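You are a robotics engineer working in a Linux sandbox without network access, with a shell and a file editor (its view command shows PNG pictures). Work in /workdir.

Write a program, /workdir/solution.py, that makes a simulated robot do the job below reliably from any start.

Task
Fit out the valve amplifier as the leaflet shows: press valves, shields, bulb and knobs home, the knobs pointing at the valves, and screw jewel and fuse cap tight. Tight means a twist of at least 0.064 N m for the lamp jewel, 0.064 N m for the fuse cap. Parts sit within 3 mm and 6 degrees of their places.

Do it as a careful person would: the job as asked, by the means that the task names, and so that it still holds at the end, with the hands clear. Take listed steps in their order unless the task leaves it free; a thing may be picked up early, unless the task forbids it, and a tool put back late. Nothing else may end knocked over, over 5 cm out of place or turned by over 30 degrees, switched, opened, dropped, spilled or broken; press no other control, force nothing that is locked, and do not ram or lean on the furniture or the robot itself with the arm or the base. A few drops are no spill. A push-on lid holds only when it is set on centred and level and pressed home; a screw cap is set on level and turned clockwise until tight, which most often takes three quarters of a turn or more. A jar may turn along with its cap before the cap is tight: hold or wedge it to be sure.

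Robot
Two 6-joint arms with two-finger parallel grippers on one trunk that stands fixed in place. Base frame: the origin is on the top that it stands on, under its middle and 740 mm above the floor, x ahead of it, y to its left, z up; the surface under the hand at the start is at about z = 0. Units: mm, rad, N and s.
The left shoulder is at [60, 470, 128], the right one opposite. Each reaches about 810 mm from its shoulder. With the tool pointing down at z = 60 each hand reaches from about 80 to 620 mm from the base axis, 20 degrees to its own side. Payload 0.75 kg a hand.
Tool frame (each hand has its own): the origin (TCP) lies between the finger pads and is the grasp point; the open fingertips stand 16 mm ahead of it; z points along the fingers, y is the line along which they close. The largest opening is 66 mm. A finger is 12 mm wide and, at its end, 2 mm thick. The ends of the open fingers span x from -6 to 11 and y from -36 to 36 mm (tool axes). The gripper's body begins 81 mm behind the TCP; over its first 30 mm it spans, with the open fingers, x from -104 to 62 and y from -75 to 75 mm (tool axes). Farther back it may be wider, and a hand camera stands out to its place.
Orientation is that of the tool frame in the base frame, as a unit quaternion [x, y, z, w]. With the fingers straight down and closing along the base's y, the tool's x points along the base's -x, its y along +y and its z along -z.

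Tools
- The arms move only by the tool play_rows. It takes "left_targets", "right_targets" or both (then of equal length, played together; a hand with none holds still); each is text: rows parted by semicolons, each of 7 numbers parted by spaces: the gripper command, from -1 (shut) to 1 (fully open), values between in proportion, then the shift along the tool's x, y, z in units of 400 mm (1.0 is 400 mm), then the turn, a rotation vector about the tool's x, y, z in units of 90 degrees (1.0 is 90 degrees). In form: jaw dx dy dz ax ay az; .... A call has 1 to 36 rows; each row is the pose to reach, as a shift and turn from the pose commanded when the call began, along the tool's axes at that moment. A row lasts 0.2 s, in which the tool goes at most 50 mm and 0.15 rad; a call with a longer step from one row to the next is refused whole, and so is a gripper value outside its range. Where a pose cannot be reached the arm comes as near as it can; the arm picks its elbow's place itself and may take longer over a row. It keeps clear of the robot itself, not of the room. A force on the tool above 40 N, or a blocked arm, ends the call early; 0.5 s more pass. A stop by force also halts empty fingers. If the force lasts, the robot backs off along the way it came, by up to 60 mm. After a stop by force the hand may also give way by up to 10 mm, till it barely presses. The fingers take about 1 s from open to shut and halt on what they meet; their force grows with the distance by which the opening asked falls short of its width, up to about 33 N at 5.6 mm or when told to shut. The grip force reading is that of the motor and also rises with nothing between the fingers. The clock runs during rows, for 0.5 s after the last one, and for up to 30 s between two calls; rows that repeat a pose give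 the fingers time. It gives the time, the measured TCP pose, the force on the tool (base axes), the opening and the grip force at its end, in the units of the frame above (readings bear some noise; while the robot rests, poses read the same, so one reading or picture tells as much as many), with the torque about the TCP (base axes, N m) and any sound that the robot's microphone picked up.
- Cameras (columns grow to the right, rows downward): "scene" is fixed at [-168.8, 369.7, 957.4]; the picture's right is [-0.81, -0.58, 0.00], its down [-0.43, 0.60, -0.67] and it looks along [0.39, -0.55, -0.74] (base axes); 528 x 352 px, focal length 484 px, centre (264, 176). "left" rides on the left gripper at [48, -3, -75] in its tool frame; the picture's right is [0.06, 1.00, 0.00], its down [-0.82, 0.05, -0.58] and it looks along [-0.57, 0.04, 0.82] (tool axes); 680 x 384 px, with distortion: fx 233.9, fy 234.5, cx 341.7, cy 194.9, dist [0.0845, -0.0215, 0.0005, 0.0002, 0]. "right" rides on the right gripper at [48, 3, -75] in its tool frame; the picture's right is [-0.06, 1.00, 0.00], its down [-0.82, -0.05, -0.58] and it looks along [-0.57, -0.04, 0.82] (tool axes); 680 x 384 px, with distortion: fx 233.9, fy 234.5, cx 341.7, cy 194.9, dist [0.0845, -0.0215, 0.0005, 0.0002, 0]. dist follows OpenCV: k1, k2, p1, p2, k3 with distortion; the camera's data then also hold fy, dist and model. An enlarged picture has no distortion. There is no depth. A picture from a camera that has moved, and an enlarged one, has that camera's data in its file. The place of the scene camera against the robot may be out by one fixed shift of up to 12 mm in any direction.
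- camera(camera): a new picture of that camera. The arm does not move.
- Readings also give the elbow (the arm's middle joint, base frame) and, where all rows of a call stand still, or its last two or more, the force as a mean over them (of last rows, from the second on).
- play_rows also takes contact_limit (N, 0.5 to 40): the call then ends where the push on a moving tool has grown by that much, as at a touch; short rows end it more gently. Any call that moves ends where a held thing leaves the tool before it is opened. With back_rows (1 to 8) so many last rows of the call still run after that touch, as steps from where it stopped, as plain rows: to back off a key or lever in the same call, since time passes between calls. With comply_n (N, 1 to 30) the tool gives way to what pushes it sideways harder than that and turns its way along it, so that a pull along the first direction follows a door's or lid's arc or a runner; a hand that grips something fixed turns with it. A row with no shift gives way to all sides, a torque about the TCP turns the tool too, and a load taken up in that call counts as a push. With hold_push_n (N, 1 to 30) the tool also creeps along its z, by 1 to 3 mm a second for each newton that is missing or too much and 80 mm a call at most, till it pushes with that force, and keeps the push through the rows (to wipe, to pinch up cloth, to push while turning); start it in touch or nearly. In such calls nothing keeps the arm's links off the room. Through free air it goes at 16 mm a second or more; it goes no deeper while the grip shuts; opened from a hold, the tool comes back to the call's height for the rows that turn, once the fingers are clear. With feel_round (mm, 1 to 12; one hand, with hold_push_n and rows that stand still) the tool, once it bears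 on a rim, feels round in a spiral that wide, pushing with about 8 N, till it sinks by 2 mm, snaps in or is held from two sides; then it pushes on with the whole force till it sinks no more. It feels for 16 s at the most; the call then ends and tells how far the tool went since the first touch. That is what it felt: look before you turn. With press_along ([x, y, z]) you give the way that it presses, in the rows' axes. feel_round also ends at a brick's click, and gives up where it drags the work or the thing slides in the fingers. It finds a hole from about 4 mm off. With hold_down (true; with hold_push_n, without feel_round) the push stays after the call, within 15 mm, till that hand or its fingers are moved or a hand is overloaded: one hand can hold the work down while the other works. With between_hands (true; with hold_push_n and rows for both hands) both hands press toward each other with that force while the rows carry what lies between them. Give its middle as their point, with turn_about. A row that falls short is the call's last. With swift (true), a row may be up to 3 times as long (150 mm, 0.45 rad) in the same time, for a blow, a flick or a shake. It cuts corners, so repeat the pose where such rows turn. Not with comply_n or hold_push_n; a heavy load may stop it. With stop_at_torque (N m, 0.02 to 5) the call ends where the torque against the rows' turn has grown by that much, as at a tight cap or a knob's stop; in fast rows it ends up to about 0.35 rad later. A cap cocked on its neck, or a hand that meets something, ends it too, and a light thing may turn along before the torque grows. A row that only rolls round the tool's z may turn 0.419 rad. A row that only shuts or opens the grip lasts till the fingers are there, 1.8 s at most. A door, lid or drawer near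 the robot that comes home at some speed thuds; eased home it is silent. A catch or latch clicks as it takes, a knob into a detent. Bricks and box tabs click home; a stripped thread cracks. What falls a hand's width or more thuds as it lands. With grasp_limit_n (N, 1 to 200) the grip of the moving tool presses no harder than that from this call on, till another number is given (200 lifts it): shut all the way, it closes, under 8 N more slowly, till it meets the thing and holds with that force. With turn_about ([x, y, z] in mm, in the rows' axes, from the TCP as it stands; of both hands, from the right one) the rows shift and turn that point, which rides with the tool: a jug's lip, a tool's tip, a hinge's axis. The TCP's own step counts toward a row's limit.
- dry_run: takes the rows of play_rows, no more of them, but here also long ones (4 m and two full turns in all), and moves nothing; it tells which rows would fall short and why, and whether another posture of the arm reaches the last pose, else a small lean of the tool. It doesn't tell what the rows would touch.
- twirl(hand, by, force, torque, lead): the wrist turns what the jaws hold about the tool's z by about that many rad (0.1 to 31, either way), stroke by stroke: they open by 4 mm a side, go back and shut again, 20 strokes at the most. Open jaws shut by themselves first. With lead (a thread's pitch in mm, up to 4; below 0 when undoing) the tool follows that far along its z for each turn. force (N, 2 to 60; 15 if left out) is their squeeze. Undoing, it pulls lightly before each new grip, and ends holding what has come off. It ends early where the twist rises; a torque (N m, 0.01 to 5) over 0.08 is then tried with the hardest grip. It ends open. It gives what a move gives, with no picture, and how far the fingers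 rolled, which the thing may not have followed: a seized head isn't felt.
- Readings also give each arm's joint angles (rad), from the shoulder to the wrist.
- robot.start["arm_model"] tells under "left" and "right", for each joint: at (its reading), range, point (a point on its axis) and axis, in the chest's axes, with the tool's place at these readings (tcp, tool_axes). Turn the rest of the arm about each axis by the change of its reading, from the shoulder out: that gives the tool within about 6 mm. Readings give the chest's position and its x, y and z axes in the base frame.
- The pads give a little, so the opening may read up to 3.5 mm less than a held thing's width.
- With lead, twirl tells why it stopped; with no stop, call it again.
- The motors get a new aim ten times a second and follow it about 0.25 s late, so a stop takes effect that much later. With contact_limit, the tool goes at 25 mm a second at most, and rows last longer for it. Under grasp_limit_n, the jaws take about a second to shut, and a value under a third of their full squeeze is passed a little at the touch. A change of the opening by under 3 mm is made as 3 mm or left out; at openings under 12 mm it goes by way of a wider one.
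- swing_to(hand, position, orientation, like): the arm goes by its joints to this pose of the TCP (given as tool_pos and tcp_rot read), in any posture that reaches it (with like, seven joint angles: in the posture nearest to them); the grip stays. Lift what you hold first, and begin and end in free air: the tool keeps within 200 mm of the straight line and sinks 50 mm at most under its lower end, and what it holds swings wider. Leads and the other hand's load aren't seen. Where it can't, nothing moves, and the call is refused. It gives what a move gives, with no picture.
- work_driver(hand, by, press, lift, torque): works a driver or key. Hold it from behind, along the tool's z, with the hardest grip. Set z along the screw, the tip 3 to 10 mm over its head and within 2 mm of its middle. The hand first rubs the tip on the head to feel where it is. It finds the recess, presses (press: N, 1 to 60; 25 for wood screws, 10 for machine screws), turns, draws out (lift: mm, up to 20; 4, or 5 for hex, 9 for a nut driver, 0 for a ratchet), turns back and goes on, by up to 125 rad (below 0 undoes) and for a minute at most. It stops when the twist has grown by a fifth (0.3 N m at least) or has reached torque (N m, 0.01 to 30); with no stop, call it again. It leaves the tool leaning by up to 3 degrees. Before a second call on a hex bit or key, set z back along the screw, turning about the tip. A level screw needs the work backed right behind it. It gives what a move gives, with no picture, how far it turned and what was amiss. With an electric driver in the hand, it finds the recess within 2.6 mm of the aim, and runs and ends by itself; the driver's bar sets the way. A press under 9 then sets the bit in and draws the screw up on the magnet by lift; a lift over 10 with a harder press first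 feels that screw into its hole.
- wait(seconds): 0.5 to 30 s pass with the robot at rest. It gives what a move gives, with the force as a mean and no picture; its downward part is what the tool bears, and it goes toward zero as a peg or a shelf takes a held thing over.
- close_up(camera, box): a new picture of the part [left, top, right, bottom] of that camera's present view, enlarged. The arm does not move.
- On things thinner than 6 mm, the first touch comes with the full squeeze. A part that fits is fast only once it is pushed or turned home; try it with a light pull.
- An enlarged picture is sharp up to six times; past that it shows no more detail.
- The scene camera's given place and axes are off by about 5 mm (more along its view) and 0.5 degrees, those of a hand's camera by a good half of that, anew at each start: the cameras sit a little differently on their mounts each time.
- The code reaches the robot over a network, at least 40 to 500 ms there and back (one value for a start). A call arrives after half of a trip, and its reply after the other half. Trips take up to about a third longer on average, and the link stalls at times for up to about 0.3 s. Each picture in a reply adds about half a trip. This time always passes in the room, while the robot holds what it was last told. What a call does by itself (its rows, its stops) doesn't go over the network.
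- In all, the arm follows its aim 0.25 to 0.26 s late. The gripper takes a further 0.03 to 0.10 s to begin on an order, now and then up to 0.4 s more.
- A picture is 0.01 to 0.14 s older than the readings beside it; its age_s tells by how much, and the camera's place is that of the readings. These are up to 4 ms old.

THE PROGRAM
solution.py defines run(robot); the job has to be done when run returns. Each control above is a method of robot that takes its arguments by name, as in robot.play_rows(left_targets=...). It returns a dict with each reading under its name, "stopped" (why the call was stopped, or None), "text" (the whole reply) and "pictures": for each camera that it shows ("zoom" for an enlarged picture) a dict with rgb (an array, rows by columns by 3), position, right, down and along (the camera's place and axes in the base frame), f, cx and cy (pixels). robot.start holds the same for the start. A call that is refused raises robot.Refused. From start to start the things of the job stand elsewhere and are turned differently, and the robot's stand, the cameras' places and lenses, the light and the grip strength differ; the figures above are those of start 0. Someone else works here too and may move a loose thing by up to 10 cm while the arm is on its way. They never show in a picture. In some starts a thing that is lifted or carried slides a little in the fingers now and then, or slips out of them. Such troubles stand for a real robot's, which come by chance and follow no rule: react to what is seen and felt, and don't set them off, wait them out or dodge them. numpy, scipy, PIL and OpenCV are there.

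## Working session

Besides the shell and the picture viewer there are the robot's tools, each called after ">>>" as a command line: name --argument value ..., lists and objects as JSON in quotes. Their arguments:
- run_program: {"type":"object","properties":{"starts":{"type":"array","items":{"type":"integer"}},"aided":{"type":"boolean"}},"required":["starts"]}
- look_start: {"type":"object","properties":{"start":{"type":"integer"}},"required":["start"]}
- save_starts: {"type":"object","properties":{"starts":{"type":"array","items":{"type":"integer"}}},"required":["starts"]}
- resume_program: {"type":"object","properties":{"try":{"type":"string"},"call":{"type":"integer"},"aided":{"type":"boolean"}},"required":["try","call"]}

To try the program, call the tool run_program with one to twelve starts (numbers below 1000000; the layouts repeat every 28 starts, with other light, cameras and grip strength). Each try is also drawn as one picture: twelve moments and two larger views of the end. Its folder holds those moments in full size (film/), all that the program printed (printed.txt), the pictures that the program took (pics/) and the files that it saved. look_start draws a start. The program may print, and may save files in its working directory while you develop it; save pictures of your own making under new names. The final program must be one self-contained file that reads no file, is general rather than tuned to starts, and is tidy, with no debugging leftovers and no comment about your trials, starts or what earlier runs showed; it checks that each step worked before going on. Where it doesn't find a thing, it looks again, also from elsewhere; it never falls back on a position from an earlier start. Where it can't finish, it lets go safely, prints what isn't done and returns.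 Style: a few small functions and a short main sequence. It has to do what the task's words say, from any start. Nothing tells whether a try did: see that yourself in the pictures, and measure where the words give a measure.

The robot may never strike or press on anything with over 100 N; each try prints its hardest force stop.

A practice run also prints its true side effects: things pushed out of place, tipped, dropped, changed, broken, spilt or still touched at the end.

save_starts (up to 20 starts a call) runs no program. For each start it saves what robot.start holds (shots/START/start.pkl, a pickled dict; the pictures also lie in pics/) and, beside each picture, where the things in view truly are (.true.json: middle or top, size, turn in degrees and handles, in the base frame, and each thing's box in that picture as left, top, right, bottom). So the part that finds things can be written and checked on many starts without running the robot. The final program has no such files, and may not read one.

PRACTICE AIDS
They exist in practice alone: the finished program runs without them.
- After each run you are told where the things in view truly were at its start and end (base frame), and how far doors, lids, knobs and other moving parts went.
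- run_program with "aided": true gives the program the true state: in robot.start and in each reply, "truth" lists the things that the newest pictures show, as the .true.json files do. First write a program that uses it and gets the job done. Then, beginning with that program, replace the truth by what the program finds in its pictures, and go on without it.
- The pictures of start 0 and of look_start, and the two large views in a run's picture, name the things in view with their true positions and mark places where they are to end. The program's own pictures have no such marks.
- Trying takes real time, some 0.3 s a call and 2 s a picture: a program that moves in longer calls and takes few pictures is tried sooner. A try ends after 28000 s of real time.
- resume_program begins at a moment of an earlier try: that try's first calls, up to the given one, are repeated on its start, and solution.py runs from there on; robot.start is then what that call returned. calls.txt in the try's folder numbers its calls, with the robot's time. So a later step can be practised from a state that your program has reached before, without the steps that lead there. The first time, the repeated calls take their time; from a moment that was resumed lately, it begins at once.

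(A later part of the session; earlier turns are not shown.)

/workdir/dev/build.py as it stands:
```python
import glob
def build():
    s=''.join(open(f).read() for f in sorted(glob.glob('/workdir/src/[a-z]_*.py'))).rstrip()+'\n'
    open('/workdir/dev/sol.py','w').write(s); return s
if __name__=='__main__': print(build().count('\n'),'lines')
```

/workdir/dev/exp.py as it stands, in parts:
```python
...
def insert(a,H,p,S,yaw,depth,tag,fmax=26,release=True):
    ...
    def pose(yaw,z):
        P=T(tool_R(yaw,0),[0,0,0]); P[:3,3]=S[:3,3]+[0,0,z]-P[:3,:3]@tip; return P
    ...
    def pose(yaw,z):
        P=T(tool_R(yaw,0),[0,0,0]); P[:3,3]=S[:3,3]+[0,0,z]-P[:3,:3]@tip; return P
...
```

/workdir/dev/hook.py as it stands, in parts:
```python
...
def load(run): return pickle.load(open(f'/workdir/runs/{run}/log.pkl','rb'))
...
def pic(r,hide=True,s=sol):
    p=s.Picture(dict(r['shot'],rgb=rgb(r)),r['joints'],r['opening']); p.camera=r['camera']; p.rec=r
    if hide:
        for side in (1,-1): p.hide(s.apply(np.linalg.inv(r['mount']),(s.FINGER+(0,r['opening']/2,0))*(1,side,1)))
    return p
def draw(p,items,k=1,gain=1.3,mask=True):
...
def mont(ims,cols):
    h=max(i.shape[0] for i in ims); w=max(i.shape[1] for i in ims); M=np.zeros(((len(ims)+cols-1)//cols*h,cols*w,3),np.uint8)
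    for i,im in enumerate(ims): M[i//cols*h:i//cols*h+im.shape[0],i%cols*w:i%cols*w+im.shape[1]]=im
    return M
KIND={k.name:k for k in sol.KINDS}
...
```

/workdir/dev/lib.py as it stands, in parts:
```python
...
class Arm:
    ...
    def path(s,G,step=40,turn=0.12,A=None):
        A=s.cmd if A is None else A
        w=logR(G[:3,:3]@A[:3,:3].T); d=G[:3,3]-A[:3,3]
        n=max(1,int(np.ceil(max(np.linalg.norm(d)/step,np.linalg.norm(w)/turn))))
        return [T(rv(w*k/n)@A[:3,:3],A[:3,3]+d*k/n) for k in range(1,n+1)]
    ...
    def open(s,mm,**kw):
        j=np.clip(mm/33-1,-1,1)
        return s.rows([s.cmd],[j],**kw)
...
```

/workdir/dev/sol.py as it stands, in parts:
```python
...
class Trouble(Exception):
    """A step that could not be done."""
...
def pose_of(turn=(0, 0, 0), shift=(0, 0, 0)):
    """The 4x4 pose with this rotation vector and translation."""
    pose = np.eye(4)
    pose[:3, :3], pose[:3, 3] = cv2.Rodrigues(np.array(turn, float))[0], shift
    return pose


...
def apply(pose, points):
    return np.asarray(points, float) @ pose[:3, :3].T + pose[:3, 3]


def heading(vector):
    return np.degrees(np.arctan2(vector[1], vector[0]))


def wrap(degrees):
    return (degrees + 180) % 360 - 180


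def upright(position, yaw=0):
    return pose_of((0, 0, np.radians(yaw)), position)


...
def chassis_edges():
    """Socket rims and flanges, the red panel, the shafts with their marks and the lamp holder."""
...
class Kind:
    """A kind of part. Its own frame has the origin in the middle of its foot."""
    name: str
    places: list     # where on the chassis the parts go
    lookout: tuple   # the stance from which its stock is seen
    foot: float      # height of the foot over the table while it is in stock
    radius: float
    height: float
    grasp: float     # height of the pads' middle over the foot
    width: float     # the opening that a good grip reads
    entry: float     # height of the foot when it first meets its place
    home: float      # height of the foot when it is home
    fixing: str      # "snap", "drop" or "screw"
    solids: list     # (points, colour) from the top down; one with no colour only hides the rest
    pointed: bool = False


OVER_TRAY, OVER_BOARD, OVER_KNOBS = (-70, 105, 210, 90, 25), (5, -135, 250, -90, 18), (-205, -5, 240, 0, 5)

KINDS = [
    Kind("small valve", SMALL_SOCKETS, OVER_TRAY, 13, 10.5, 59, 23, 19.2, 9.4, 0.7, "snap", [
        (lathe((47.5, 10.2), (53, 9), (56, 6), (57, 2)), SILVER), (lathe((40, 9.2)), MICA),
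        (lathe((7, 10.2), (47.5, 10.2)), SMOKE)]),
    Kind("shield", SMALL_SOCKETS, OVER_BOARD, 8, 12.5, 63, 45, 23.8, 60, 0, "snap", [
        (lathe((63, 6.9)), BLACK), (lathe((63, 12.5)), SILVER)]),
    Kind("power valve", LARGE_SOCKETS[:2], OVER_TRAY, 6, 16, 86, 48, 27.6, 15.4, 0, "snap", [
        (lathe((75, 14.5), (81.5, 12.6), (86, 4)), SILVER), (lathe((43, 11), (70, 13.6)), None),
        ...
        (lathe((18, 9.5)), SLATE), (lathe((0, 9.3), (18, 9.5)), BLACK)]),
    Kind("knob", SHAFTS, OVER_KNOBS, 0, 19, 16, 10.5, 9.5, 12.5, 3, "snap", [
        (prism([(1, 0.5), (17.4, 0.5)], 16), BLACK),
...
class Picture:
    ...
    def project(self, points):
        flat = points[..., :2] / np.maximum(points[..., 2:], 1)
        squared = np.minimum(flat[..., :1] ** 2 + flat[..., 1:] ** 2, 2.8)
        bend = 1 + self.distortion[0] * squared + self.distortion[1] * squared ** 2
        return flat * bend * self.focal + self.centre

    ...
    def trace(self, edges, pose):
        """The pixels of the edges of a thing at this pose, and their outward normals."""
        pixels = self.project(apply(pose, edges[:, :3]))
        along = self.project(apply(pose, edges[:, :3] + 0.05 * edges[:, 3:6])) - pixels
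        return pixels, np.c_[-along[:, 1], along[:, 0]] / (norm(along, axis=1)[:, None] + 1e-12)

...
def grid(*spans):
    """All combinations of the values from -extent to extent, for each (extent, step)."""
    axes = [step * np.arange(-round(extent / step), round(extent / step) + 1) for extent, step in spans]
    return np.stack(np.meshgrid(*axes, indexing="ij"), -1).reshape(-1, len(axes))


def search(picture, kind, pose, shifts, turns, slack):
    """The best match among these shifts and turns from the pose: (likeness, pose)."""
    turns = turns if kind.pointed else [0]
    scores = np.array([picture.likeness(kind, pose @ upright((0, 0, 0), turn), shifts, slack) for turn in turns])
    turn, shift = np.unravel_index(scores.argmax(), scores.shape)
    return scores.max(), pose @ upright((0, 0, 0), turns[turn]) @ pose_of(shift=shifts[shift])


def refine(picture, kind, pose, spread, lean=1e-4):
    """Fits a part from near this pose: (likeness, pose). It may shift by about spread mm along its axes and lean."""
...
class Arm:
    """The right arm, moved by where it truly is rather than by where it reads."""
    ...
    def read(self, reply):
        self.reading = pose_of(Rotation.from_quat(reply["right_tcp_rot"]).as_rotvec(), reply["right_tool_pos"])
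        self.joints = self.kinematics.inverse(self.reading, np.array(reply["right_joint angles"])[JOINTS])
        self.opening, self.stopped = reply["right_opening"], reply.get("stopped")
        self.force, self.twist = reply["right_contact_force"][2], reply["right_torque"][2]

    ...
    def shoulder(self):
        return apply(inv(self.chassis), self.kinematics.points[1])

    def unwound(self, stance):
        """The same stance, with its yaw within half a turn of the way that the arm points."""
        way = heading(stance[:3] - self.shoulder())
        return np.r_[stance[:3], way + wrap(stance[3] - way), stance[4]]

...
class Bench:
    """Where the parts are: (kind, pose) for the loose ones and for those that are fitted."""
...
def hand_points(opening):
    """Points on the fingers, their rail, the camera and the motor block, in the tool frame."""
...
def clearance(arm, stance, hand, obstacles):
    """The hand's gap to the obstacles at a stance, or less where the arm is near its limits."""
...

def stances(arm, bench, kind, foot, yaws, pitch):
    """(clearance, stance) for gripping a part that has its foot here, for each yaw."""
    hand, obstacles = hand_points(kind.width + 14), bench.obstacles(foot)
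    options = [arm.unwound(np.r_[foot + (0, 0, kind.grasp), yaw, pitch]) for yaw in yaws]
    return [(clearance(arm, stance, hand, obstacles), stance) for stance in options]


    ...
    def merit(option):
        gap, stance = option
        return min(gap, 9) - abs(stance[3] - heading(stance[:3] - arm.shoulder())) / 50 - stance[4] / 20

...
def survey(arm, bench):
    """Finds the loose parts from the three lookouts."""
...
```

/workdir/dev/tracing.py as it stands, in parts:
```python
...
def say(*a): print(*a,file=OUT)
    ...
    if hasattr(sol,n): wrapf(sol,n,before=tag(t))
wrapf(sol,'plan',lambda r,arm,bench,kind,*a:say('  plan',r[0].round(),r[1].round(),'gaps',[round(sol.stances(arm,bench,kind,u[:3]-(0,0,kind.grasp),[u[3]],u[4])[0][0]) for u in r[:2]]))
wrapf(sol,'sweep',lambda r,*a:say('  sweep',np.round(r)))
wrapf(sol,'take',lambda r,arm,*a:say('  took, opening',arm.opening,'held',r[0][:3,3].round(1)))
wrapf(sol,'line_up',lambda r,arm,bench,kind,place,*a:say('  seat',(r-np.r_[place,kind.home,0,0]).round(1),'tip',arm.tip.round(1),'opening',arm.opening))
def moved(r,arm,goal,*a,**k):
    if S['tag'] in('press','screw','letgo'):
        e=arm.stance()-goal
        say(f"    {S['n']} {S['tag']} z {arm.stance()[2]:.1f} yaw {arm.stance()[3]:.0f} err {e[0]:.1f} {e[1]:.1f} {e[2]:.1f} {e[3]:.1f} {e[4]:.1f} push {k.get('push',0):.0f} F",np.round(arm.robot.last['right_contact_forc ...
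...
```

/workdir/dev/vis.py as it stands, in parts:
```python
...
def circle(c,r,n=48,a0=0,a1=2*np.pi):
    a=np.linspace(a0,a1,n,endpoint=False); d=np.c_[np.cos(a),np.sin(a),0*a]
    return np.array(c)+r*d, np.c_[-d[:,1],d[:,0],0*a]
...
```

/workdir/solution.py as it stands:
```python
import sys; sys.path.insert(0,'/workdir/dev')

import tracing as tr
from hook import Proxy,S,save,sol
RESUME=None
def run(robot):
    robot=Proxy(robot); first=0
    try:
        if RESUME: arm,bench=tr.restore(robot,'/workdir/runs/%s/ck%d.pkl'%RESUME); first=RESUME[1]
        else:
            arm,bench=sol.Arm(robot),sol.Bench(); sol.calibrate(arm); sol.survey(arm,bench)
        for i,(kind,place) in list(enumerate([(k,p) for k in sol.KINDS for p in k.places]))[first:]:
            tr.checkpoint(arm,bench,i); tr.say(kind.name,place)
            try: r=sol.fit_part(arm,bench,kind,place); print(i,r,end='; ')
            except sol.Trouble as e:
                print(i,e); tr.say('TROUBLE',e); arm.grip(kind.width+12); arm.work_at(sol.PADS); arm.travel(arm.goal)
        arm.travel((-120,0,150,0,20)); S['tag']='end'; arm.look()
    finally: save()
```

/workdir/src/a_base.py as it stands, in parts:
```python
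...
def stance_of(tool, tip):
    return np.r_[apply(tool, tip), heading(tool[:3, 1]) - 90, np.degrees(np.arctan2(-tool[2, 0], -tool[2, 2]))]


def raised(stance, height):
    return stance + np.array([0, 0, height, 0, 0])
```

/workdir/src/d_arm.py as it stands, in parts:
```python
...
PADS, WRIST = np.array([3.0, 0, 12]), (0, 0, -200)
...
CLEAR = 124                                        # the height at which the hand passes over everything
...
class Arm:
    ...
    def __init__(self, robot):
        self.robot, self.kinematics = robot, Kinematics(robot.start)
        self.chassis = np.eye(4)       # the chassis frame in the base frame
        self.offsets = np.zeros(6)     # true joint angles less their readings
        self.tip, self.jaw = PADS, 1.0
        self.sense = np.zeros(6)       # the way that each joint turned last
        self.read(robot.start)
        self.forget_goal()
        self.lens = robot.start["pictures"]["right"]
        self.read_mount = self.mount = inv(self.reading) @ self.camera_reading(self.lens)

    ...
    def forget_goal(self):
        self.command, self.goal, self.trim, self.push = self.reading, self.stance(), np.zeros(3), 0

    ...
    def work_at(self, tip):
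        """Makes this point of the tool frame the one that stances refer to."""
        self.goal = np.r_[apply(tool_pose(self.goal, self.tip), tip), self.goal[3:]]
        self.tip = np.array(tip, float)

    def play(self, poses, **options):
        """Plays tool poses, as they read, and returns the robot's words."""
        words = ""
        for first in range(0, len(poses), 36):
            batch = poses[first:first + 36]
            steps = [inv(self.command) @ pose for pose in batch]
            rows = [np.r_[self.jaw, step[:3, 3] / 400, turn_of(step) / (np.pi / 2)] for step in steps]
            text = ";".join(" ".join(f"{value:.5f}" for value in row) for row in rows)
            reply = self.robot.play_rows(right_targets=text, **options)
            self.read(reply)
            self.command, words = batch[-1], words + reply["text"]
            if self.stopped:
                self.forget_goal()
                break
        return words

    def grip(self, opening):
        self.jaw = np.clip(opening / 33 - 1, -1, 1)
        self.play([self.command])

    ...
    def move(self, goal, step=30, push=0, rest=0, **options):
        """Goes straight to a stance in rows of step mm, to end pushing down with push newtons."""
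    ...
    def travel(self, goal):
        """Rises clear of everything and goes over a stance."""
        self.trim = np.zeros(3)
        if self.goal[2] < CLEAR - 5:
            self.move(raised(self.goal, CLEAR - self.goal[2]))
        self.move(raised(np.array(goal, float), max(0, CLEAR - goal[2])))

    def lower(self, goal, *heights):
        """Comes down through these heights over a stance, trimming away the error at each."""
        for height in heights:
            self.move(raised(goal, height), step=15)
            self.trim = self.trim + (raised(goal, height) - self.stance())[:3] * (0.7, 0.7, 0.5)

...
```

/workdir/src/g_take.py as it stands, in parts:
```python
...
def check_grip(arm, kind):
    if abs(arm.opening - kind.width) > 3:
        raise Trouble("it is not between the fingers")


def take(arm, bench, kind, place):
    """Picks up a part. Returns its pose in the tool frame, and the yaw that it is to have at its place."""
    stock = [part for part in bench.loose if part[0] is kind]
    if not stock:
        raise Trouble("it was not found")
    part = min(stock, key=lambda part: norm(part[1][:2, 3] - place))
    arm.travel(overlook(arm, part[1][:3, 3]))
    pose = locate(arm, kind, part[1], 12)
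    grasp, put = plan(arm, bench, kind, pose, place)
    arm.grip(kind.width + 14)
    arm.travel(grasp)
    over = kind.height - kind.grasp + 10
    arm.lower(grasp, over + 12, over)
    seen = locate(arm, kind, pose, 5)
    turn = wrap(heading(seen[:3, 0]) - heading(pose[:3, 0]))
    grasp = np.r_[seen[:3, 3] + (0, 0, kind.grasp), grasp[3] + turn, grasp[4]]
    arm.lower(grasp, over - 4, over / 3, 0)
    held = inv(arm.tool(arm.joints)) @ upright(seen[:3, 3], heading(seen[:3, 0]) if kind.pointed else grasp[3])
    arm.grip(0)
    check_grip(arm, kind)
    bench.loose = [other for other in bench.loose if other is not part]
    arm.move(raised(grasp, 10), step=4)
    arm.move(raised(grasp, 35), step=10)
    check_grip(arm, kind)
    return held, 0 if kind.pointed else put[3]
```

```bash
cd /workdir/dev; cat > t_h2.py <<'E'
from hook import *
from sol import *
import re
run='026_start0'; L=load(run); T=open(f'/workdir/runs/{run}/trace.txt').read()
ims=[]
for m in re.finditer(r'plan \[([^\]]*)\].*\n.*\n  took.*held \[([^\]]*)\]\n  pic(\d+)',T):
    if int(m[3]) not in (39,42,45,48): continue
    g=np.array(m[1].split(),float); h=np.array(m[2].split(),float); r=L[int(m[3])]; n,P,_=r['marks'][0]; k=KIND[n]
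    tool=r['camera']@inv(r['mount']); held=pose_of((0,np.radians(g[4]-180),0),h*(1,0,1))
    for rr,PP in ((L[int(m[3])-1],L[int(m[3])-1]['marks'][0][1]),(r,tool@held)):
        p=pic(rr); im=draw(p,[(k,PP,'')],k=1.25,mask=False,gain=1.6)
        for u,v in (p.project(apply(inv(p.camera),chassis_edges()[:,:3]))+.5)*1.25-.5: cv2.circle(im,(int(u),int(v)),1,(255,255,0),-1)
        ims.append(im)
cv2.imwrite('/workdir/view/a.png',mont(ims,2))
E
python t_h2.py
```

```text
(no output)
```

View /workdir/view/a.png

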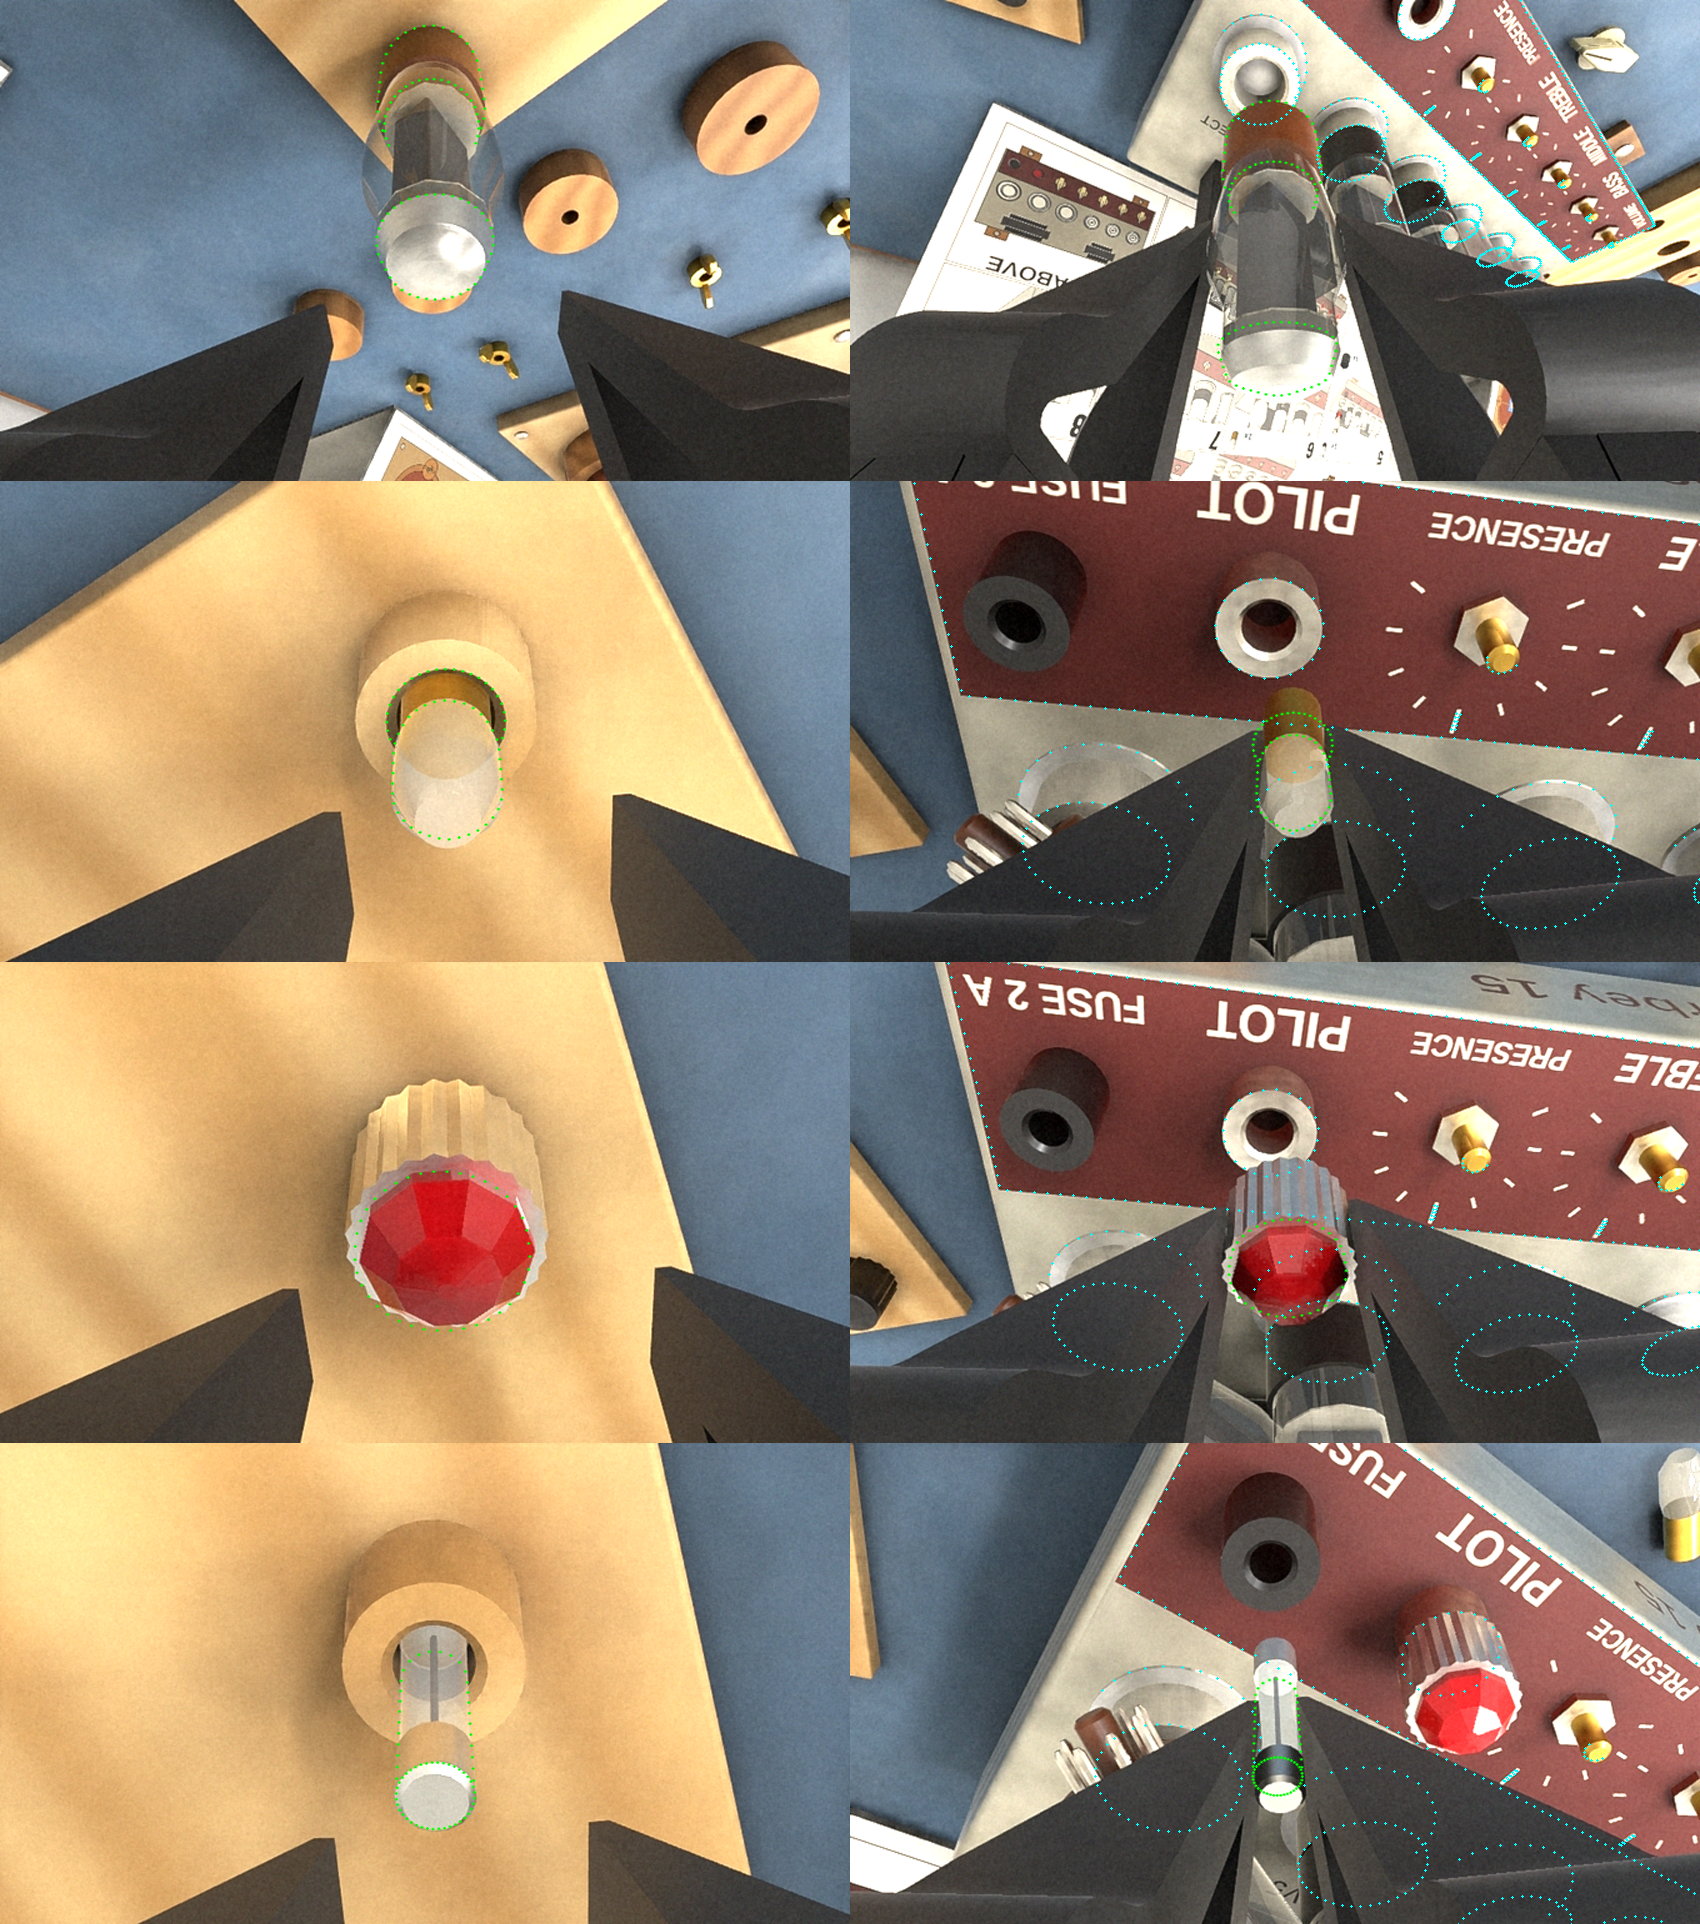

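```bash
cd /workdir; python - <<'E'
p='src/f_plan.py'; s=open(p).read()
i=s.index('def stances(')
s=s[:i]+'''def stances(arm, bench, kind, foot, yaws, pitch, opening):
    """(clearance, stance) for gripping a part that has its foot here, for each yaw."""
    hand, obstacles = hand_points(opening), bench.obstacles(foot)
    options = [arm.unwound(np.r_[foot + (0, 0, kind.grasp), yaw, pitch]) for yaw in yaws]
    return [(clearance(arm, stance, hand, obstacles), stance) for stance in options]


def plan(arm, bench, kind, pose, place):
    """The stances in which to take a part and to fit it, with the same lean: the roomiest and plainest."""
    def best(foot, yaws, pitch, opening, pointer):
        merits = []
        for gap, stance in stances(arm, bench, kind, foot, yaws, pitch, opening):
            awkward = abs(stance[3] - heading(foot - arm.shoulder())) / 50 + abs(pitch - kind.pitch) / 15
            askew = kind.pointed * abs(wrap(2 * (stance[3] - pointer))) / 20
            merits.append((min(gap, 7) + 3 * min(gap - 3, 0) - awkward - askew, gap, stance))
        return max(merits, key=lambda merit: merit[0])

    all_round, pointer = np.arange(0, 360, 10), heading(pose[:3, 0])
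    ways = [(pointer + flip + np.arange(-40, 41, 10), [flip]) for flip in (0, 180)]
    pairs = [(best(pose[:3, 3], taking, pitch, kind.gape, pointer),
              best(np.r_[place, kind.home], fitting, pitch, kind.width + 9, 0))
             for pitch in (0, 10, 20, 30, 40) for taking, fitting in (ways if kind.pointed else [(all_round,) * 2])]
    taking, fitting = max(pairs, key=lambda pair: pair[0][0] + pair[1][0])
    if min(taking[1], fitting[1]) < 0:
        raise Trouble("there is no room for the hand")
    return taking[2], fitting[2]


def sweep(arm, bench, kind, place, pitch):
    """The widest free stroke for screwing at a place: its first and last yaw."""
    yaws = heading(np.r_[place, 0] - arm.shoulder()) + np.arange(-100, 101, 5)
    free = [gap > 3 for gap, _ in stances(arm, bench, kind, np.r_[place, kind.home], yaws, pitch, kind.width + 7)]
    spans = [(last - first, yaws[last], yaws[first]) for last in range(len(yaws)) for first in range(last)
             if all(free[first:last + 1])]
    if not spans:
        raise Trouble("there is no room to turn it")
    return max(spans)[1:]


'''
open(p,'w').write(s)
p='src/b_models.py'; s=open(p).read()
s=s.replace('''    pointed: bool = False
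''','''    pointed: bool = False

    @property
    def gape(self):
        """How far the fingers open to take it."""
        return self.width + (17 if self.pointed else 13)

    @property
    def pitch(self):
        """The lean of the hand that suits it best."""
        return 20 if self.fixing == "screw" else 0
''')
s=s.replace('10.5, 9.5, 12.5, 3, "snap"','10.5, 10.3, 12.5, 3.4, "snap"')
open(p,'w').write(s)
E
python dev/build.py; cd dev; cat > mk_bench.py <<'E'
from hook import *
from sol import *
import glob
class A:
    def __init__(s,L): s.L=list(L)
    def travel(s,l): pass
    def look_past_fingers(s,b): return pic(s.L.pop(0))
B=pickle.load(open('bench.pkl','rb')) if os.path.exists('bench.pkl') else {}
for run in sys.argv[1:]:
    L=[r for r in load(run) if r['tag']=='lookout'][:3]; b=Bench(); survey(A(L),b)
    B[int(run.split('start')[1])]=(L[0]['chassis'],[(k.name,p) for k,p in b.loose])
pickle.dump(B,open('bench.pkl','wb'))
E
cat > t_plan.py <<'E'
from hook import *
from sol import *
class R: pass
B=pickle.load(open('bench.pkl','rb'))
for s in sorted(B):
    r=R(); r.start=pickle.load(open(f'/workdir/shots/{s}/start.pkl','rb')); a=Arm(r); a.chassis=B[s][0]
    b=Bench(); b.loose=[(KIND[n],p) for n,p in B[s][1]]; out=str(s)
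    for k in KINDS:
        out+=' |'+k.name[:2]
        for place in k.places:
            x=min([x for x in b.loose if x[0] is k],key=lambda x:norm(x[1][:2,3]-place))
            try:
                t,p=plan(a,b,k,x[1],place); g=[stances(a,b,k,u[:3]-(0,0,k.grasp),[u[3]],u[4],o)[0][0] for u,o in ((t,k.gape),(p,k.width+9))]
                if min(g)<6 or s==0 or t[4]>20: out+=' p%d %d(%d)>%d(%d)'%(t[4],t[3],g[0],p[3],g[1])+(' [%d %d]'%(x[1][0,3],heading(x[1][:3,0])) if k.pointed else '')
                if k.fixing=='screw' and s<2: out+=str([np.round(sweep(a,b,k,place,q)).tolist() for q in (0,10,20,30)])
            except Trouble as e: out+=' NONE'+str(x[1][:2,3].round())+str(round(heading(x[1][:3,0])))
            b.loose=[y for y in b.loose if y is not x]
            b.fitted.append((k,upright((*place,k.home))))
    print(out,flush=True)
E
python mk_bench.py 026_start0 $(cd ../runs; ls -d 024*); python t_plan.py
```

```text
858 lines
0 |sm p10 70(11)>50(18) p0 80(7)>60(7) p0 80(7)>60(7) |sh p0 0(21)>50(13) p0 -10(39)>50(8) p0 -19(37)>50(8) |po p10 70(17)>40(13) p0 70(25)>60(7) |re p20 60(19)>30(7) |bu p10 -10(32)>19(6) |je p20 0(47)>29(9)[[123.0, 108.0], [23.0, -27.0], [63.0, -67.0], [73.0, -62.0]] |fu p0 0(19)>10(6) |fu p20 20(8)>30(12)[[26.0, -9.0], [46.0, -29.0], [66.0, -49.0], [86.0, -69.0]] |kn p30 -23(6)>0(8) [-100 -63] p0 -24(33)>0(9) [-197 -24] p0 37(7)>0(9) [-136 37] p0 -6(50)>0(7) [-220 -6] p0 34(54)>0(7) [-215 34]
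1 |sm p10 60(1)>49(10) |sh |po |re p30 50(26)>30(11) |bu |je[[123.0, 108.0], [23.0, -27.0], [63.0, -67.0], [73.0, -62.0]] |fu |fu p30 60(10)>29(13)[[26.0, -9.0], [46.0, -29.0], [66.0, -49.0], [86.0, -69.0]] |kn p10 -16(5)>0(9) [-109 -16]
2 |sm |sh |po |re |bu |je |fu |fu |kn
3 |sm |sh |po |re p30 59(15)>30(11) |bu |je |fu |fu |kn p30 23(6)>0(8) [-99 33] p30 16(5)>0(8) [-95 56]
5 |sm |sh |po |re p20 59(5)>30(7) |bu |je |fu |fu |kn
7 |sm |sh |po |re p30 60(31)>30(11) |bu |je |fu |fu p30 10(7)>29(13) |kn p20 -1(5)>0(8) [-94 -41] p10 80(5)>0(9) [-121 80]
9 |sm |sh |po |re |bu |je |fu |fu |kn
12 |sm |sh |po |re p30 60(35)>29(11) |bu |je |fu |fu |kn p30 -10(3)>0(8) [-92 -50] p40 51(9)>0(7) [-110 91]
13 |sm |sh |po |re p30 50(32)>29(11) |bu |je |fu |fu |kn p40 36(6)>0(7) [-100 56]
14 |sm |sh |po |re p30 60(36)>29(11) |bu |je |fu |fu |kn p30 -11(2)>0(8) [-91 -51]
17 |sm |sh |po |re p40 49(25)>19(9) |bu |je |fu |fu |kn
```

```bash
cd /workdir; python - <<'E'
p='src/d_arm.py'; s=open(p).read()
s=s.replace('''        self.forget_goal()
        self.lens =''','''        self.forget_goal()
        self.adrift = False            # whether a stop has changed the commanded pose
        self.lens =''')
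s=s.replace('''            if self.stopped:
                self.forget_goal()
                break
''','''            if self.stopped:
                self.forget_goal()
                self.adrift = True
                break
''')
s=s.replace('''        self.move(raised(np.array(goal, float), max(0, CLEAR - goal[2])))
''','''        if self.adrift:
            turn = Rotation.from_matrix(self.command[:3, :3]).as_quat()
            self.read(self.robot.swing_to(hand="right", position=self.command[:3, 3].tolist(), orientation=turn.tolist(),
                                          like=np.insert(self.joints, 2, 0).tolist()))
            self.adrift = False
        self.move(raised(np.array(goal, float), max(0, CLEAR - goal[2])), rest=1)
''')
open(p,'w').write(s)

p='src/g_take.py'; s=open(p).read()
s=s.replace("arm.grip(kind.width + 14)","arm.grip(kind.gape)")
s=s.replace('''    turn = wrap(heading(seen[:3, 0]) - heading(pose[:3, 0]))
    grasp = np.r_[seen[:3, 3] + (0, 0, kind.grasp), grasp[3] + turn, grasp[4]]
    arm.lower(grasp, over - 4, over / 3, 0)
    held = inv(arm.tool(arm.joints)) @ upright(seen[:3, 3], heading(seen[:3, 0]) if kind.pointed else grasp[3])
''','''    grasp = np.r_[seen[:3, 3] + (0, 0, kind.grasp), grasp[3:]]
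    arm.lower(grasp, over - 5, over / 3, 0)
    foot = apply(inv(arm.tool(arm.joints)), seen[:3, 3]) * (1, 0, 1)
    flipped = kind.pointed and abs(wrap(heading(seen[:3, 0]) - grasp[3])) > 90
    held = pose_of((0, np.radians(arm.stance()[4] - 180), 0), foot) @ upright((0, 0, 0), 180 * flipped)
''')
s=s.replace('''    if abs(arm.opening - kind.width) > 3:''','''    if not -3 < arm.opening - kind.width < 3 + 9 * kind.pointed:''')
open(p,'w').write(s)
E
cat > src/h_fit.py <<'E'
# ---------------------------------------------------------------- fitting a part

def line_up(arm, kind, place, held, yaw):
    """Brings the held part over its place and looks at it. Returns the stance that has it home."""
    def seat():
        arm.work_at(held[:3, 3])
        return arm.unwound(stance_of(upright((*place, kind.home), yaw) @ inv(held), arm.tip))

    over = kind.entry - kind.home + 20
    stance = seat()
    arm.travel(stance)
    arm.lower(stance, over + 15, over)
    check_grip(arm, kind)
    picture = arm.look_at(kind, arm.tool(arm.joints) @ held, 25)
    if kind.pointed:
        tool = picture.camera @ inv(arm.mount)
        pose = search(picture, kind, tool @ held, grid((8, 1), (2, 1), (1, 1)), range(-40, 41, 5), 0.7)[1]
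        held = inv(tool) @ refine(picture, kind, pose, (2, 1, 0.5))[1]
    return seat()


def press(arm, kind, seat, most):
    """Lowers the part to its seat, pushing harder as it resists. Tells whether it snapped home."""
    depth = kind.entry - kind.home
    arm.lower(seat, depth + 13, depth + 8, depth + 3)
    free, load = arm.force, 0
    for _ in range(25):
        aimed, height = arm.goal[2] - seat[2], arm.stance()[2] - seat[2]
        if load > 3:
            words = arm.move(raised(seat, min(aimed, height - 1)), step=2, push=min(load + 4, most))
        else:
            words = arm.move(raised(seat, aimed - (10 if 16 < aimed < depth - 5 else 3)), step=3)
        load = arm.force - free
        if "snap" in words:
            return True
        if arm.stopped or load > most - 2 or height < -8:
            break
    return False


def let_go(arm, kind):
    """Eases off, opens the fingers and lifts them clear of the part."""
    arm.move(np.r_[arm.goal[:2], arm.stance()[2], arm.goal[3:]])
    arm.grip(kind.width + 9)
    arm.work_at(PADS)
    arm.move(raised(arm.goal, kind.height - kind.grasp + 12), step=8)


def screw(arm, bench, kind, seat):
    """Turns the part clockwise, stroke by stroke, until it is tight."""
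    first, last = sweep(arm, bench, kind, seat[:2], seat[4])
    top, turned = arm.stance()[2], 0
    for _ in range(24):
        turned += arm.goal[3] - last
        height = max(top - turned / 360, top - 4)
        arm.move(np.r_[seat[:2], height, last, seat[4]], push=2)
        if arm.twist > 0.13:
            return True
        arm.grip(kind.width + 7)
        arm.move(np.r_[seat[:2], height, first, seat[4]])
        arm.grip(kind.width - 3)
        if turned > 1500:
            break
    return False


def fit_part(arm, bench, kind, place):
    held, yaw = take(arm, bench, kind, place)
    for attempt, (forward, left) in enumerate(((0, 0), (1.8, 0), (-1.8, 0), (0, 1.5), (0, -1.5))):
        seat = line_up(arm, kind, place, held, yaw) if attempt == 0 else seat
        aside = seat + np.r_[apply(upright((0, 0, 0), seat[3]), (forward, left, 0)), 0, 0]
        done = press(arm, kind, aside, 30 if kind.fixing == "snap" else 7)
        if kind.fixing == "drop":
            done = arm.stance()[2] < kind.home + 4
        if kind.fixing == "screw":
            done = screw(arm, bench, kind, aside)
        if done or kind.fixing == "screw":
            break
        arm.trim = np.zeros(3)
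        arm.move(raised(aside, kind.entry - kind.home + 28), step=5)
        arm.lower(aside, kind.entry - kind.home + 20)
        arm.look_at(kind, arm.tool(arm.joints) @ held, 25)
    let_go(arm, kind)
    bench.fitted.append((kind, upright((*place, kind.home))))
    return attempt if done else "FAIL"


E
python dev/build.py; python - <<'E'
p='/workdir/dev/tracing.py'; s=open(p).read()
s=s.replace("[u[3]],u[4])[0][0]) for u in r[:2]]","[u[3]],u[4],o)[0][0]) for u,o in zip(r,(kind.gape,kind.width+9))]")
s=s.replace("lambda r,arm,bench,kind,place,*a:say('  seat'","lambda r,arm,kind,place,*a:say('  seat'")
s=s.replace("if S['tag'] in('press','screw','letgo'):","if S['tag']:")
s+='''
_la=sol.Arm.look_at
def look_at(arm,kind,pose,margin):
    p=_la(arm,kind,pose,margin); p.rec['expected']=(kind.name,pose); return p
sol.Arm.look_at=look_at
'''
open(p,'w').write(s)
E
sed -i "s/print(i,r,end='; ')/r!=0 and print(i,r,end='; ')/" solution.py
```

```text
880 lines
```

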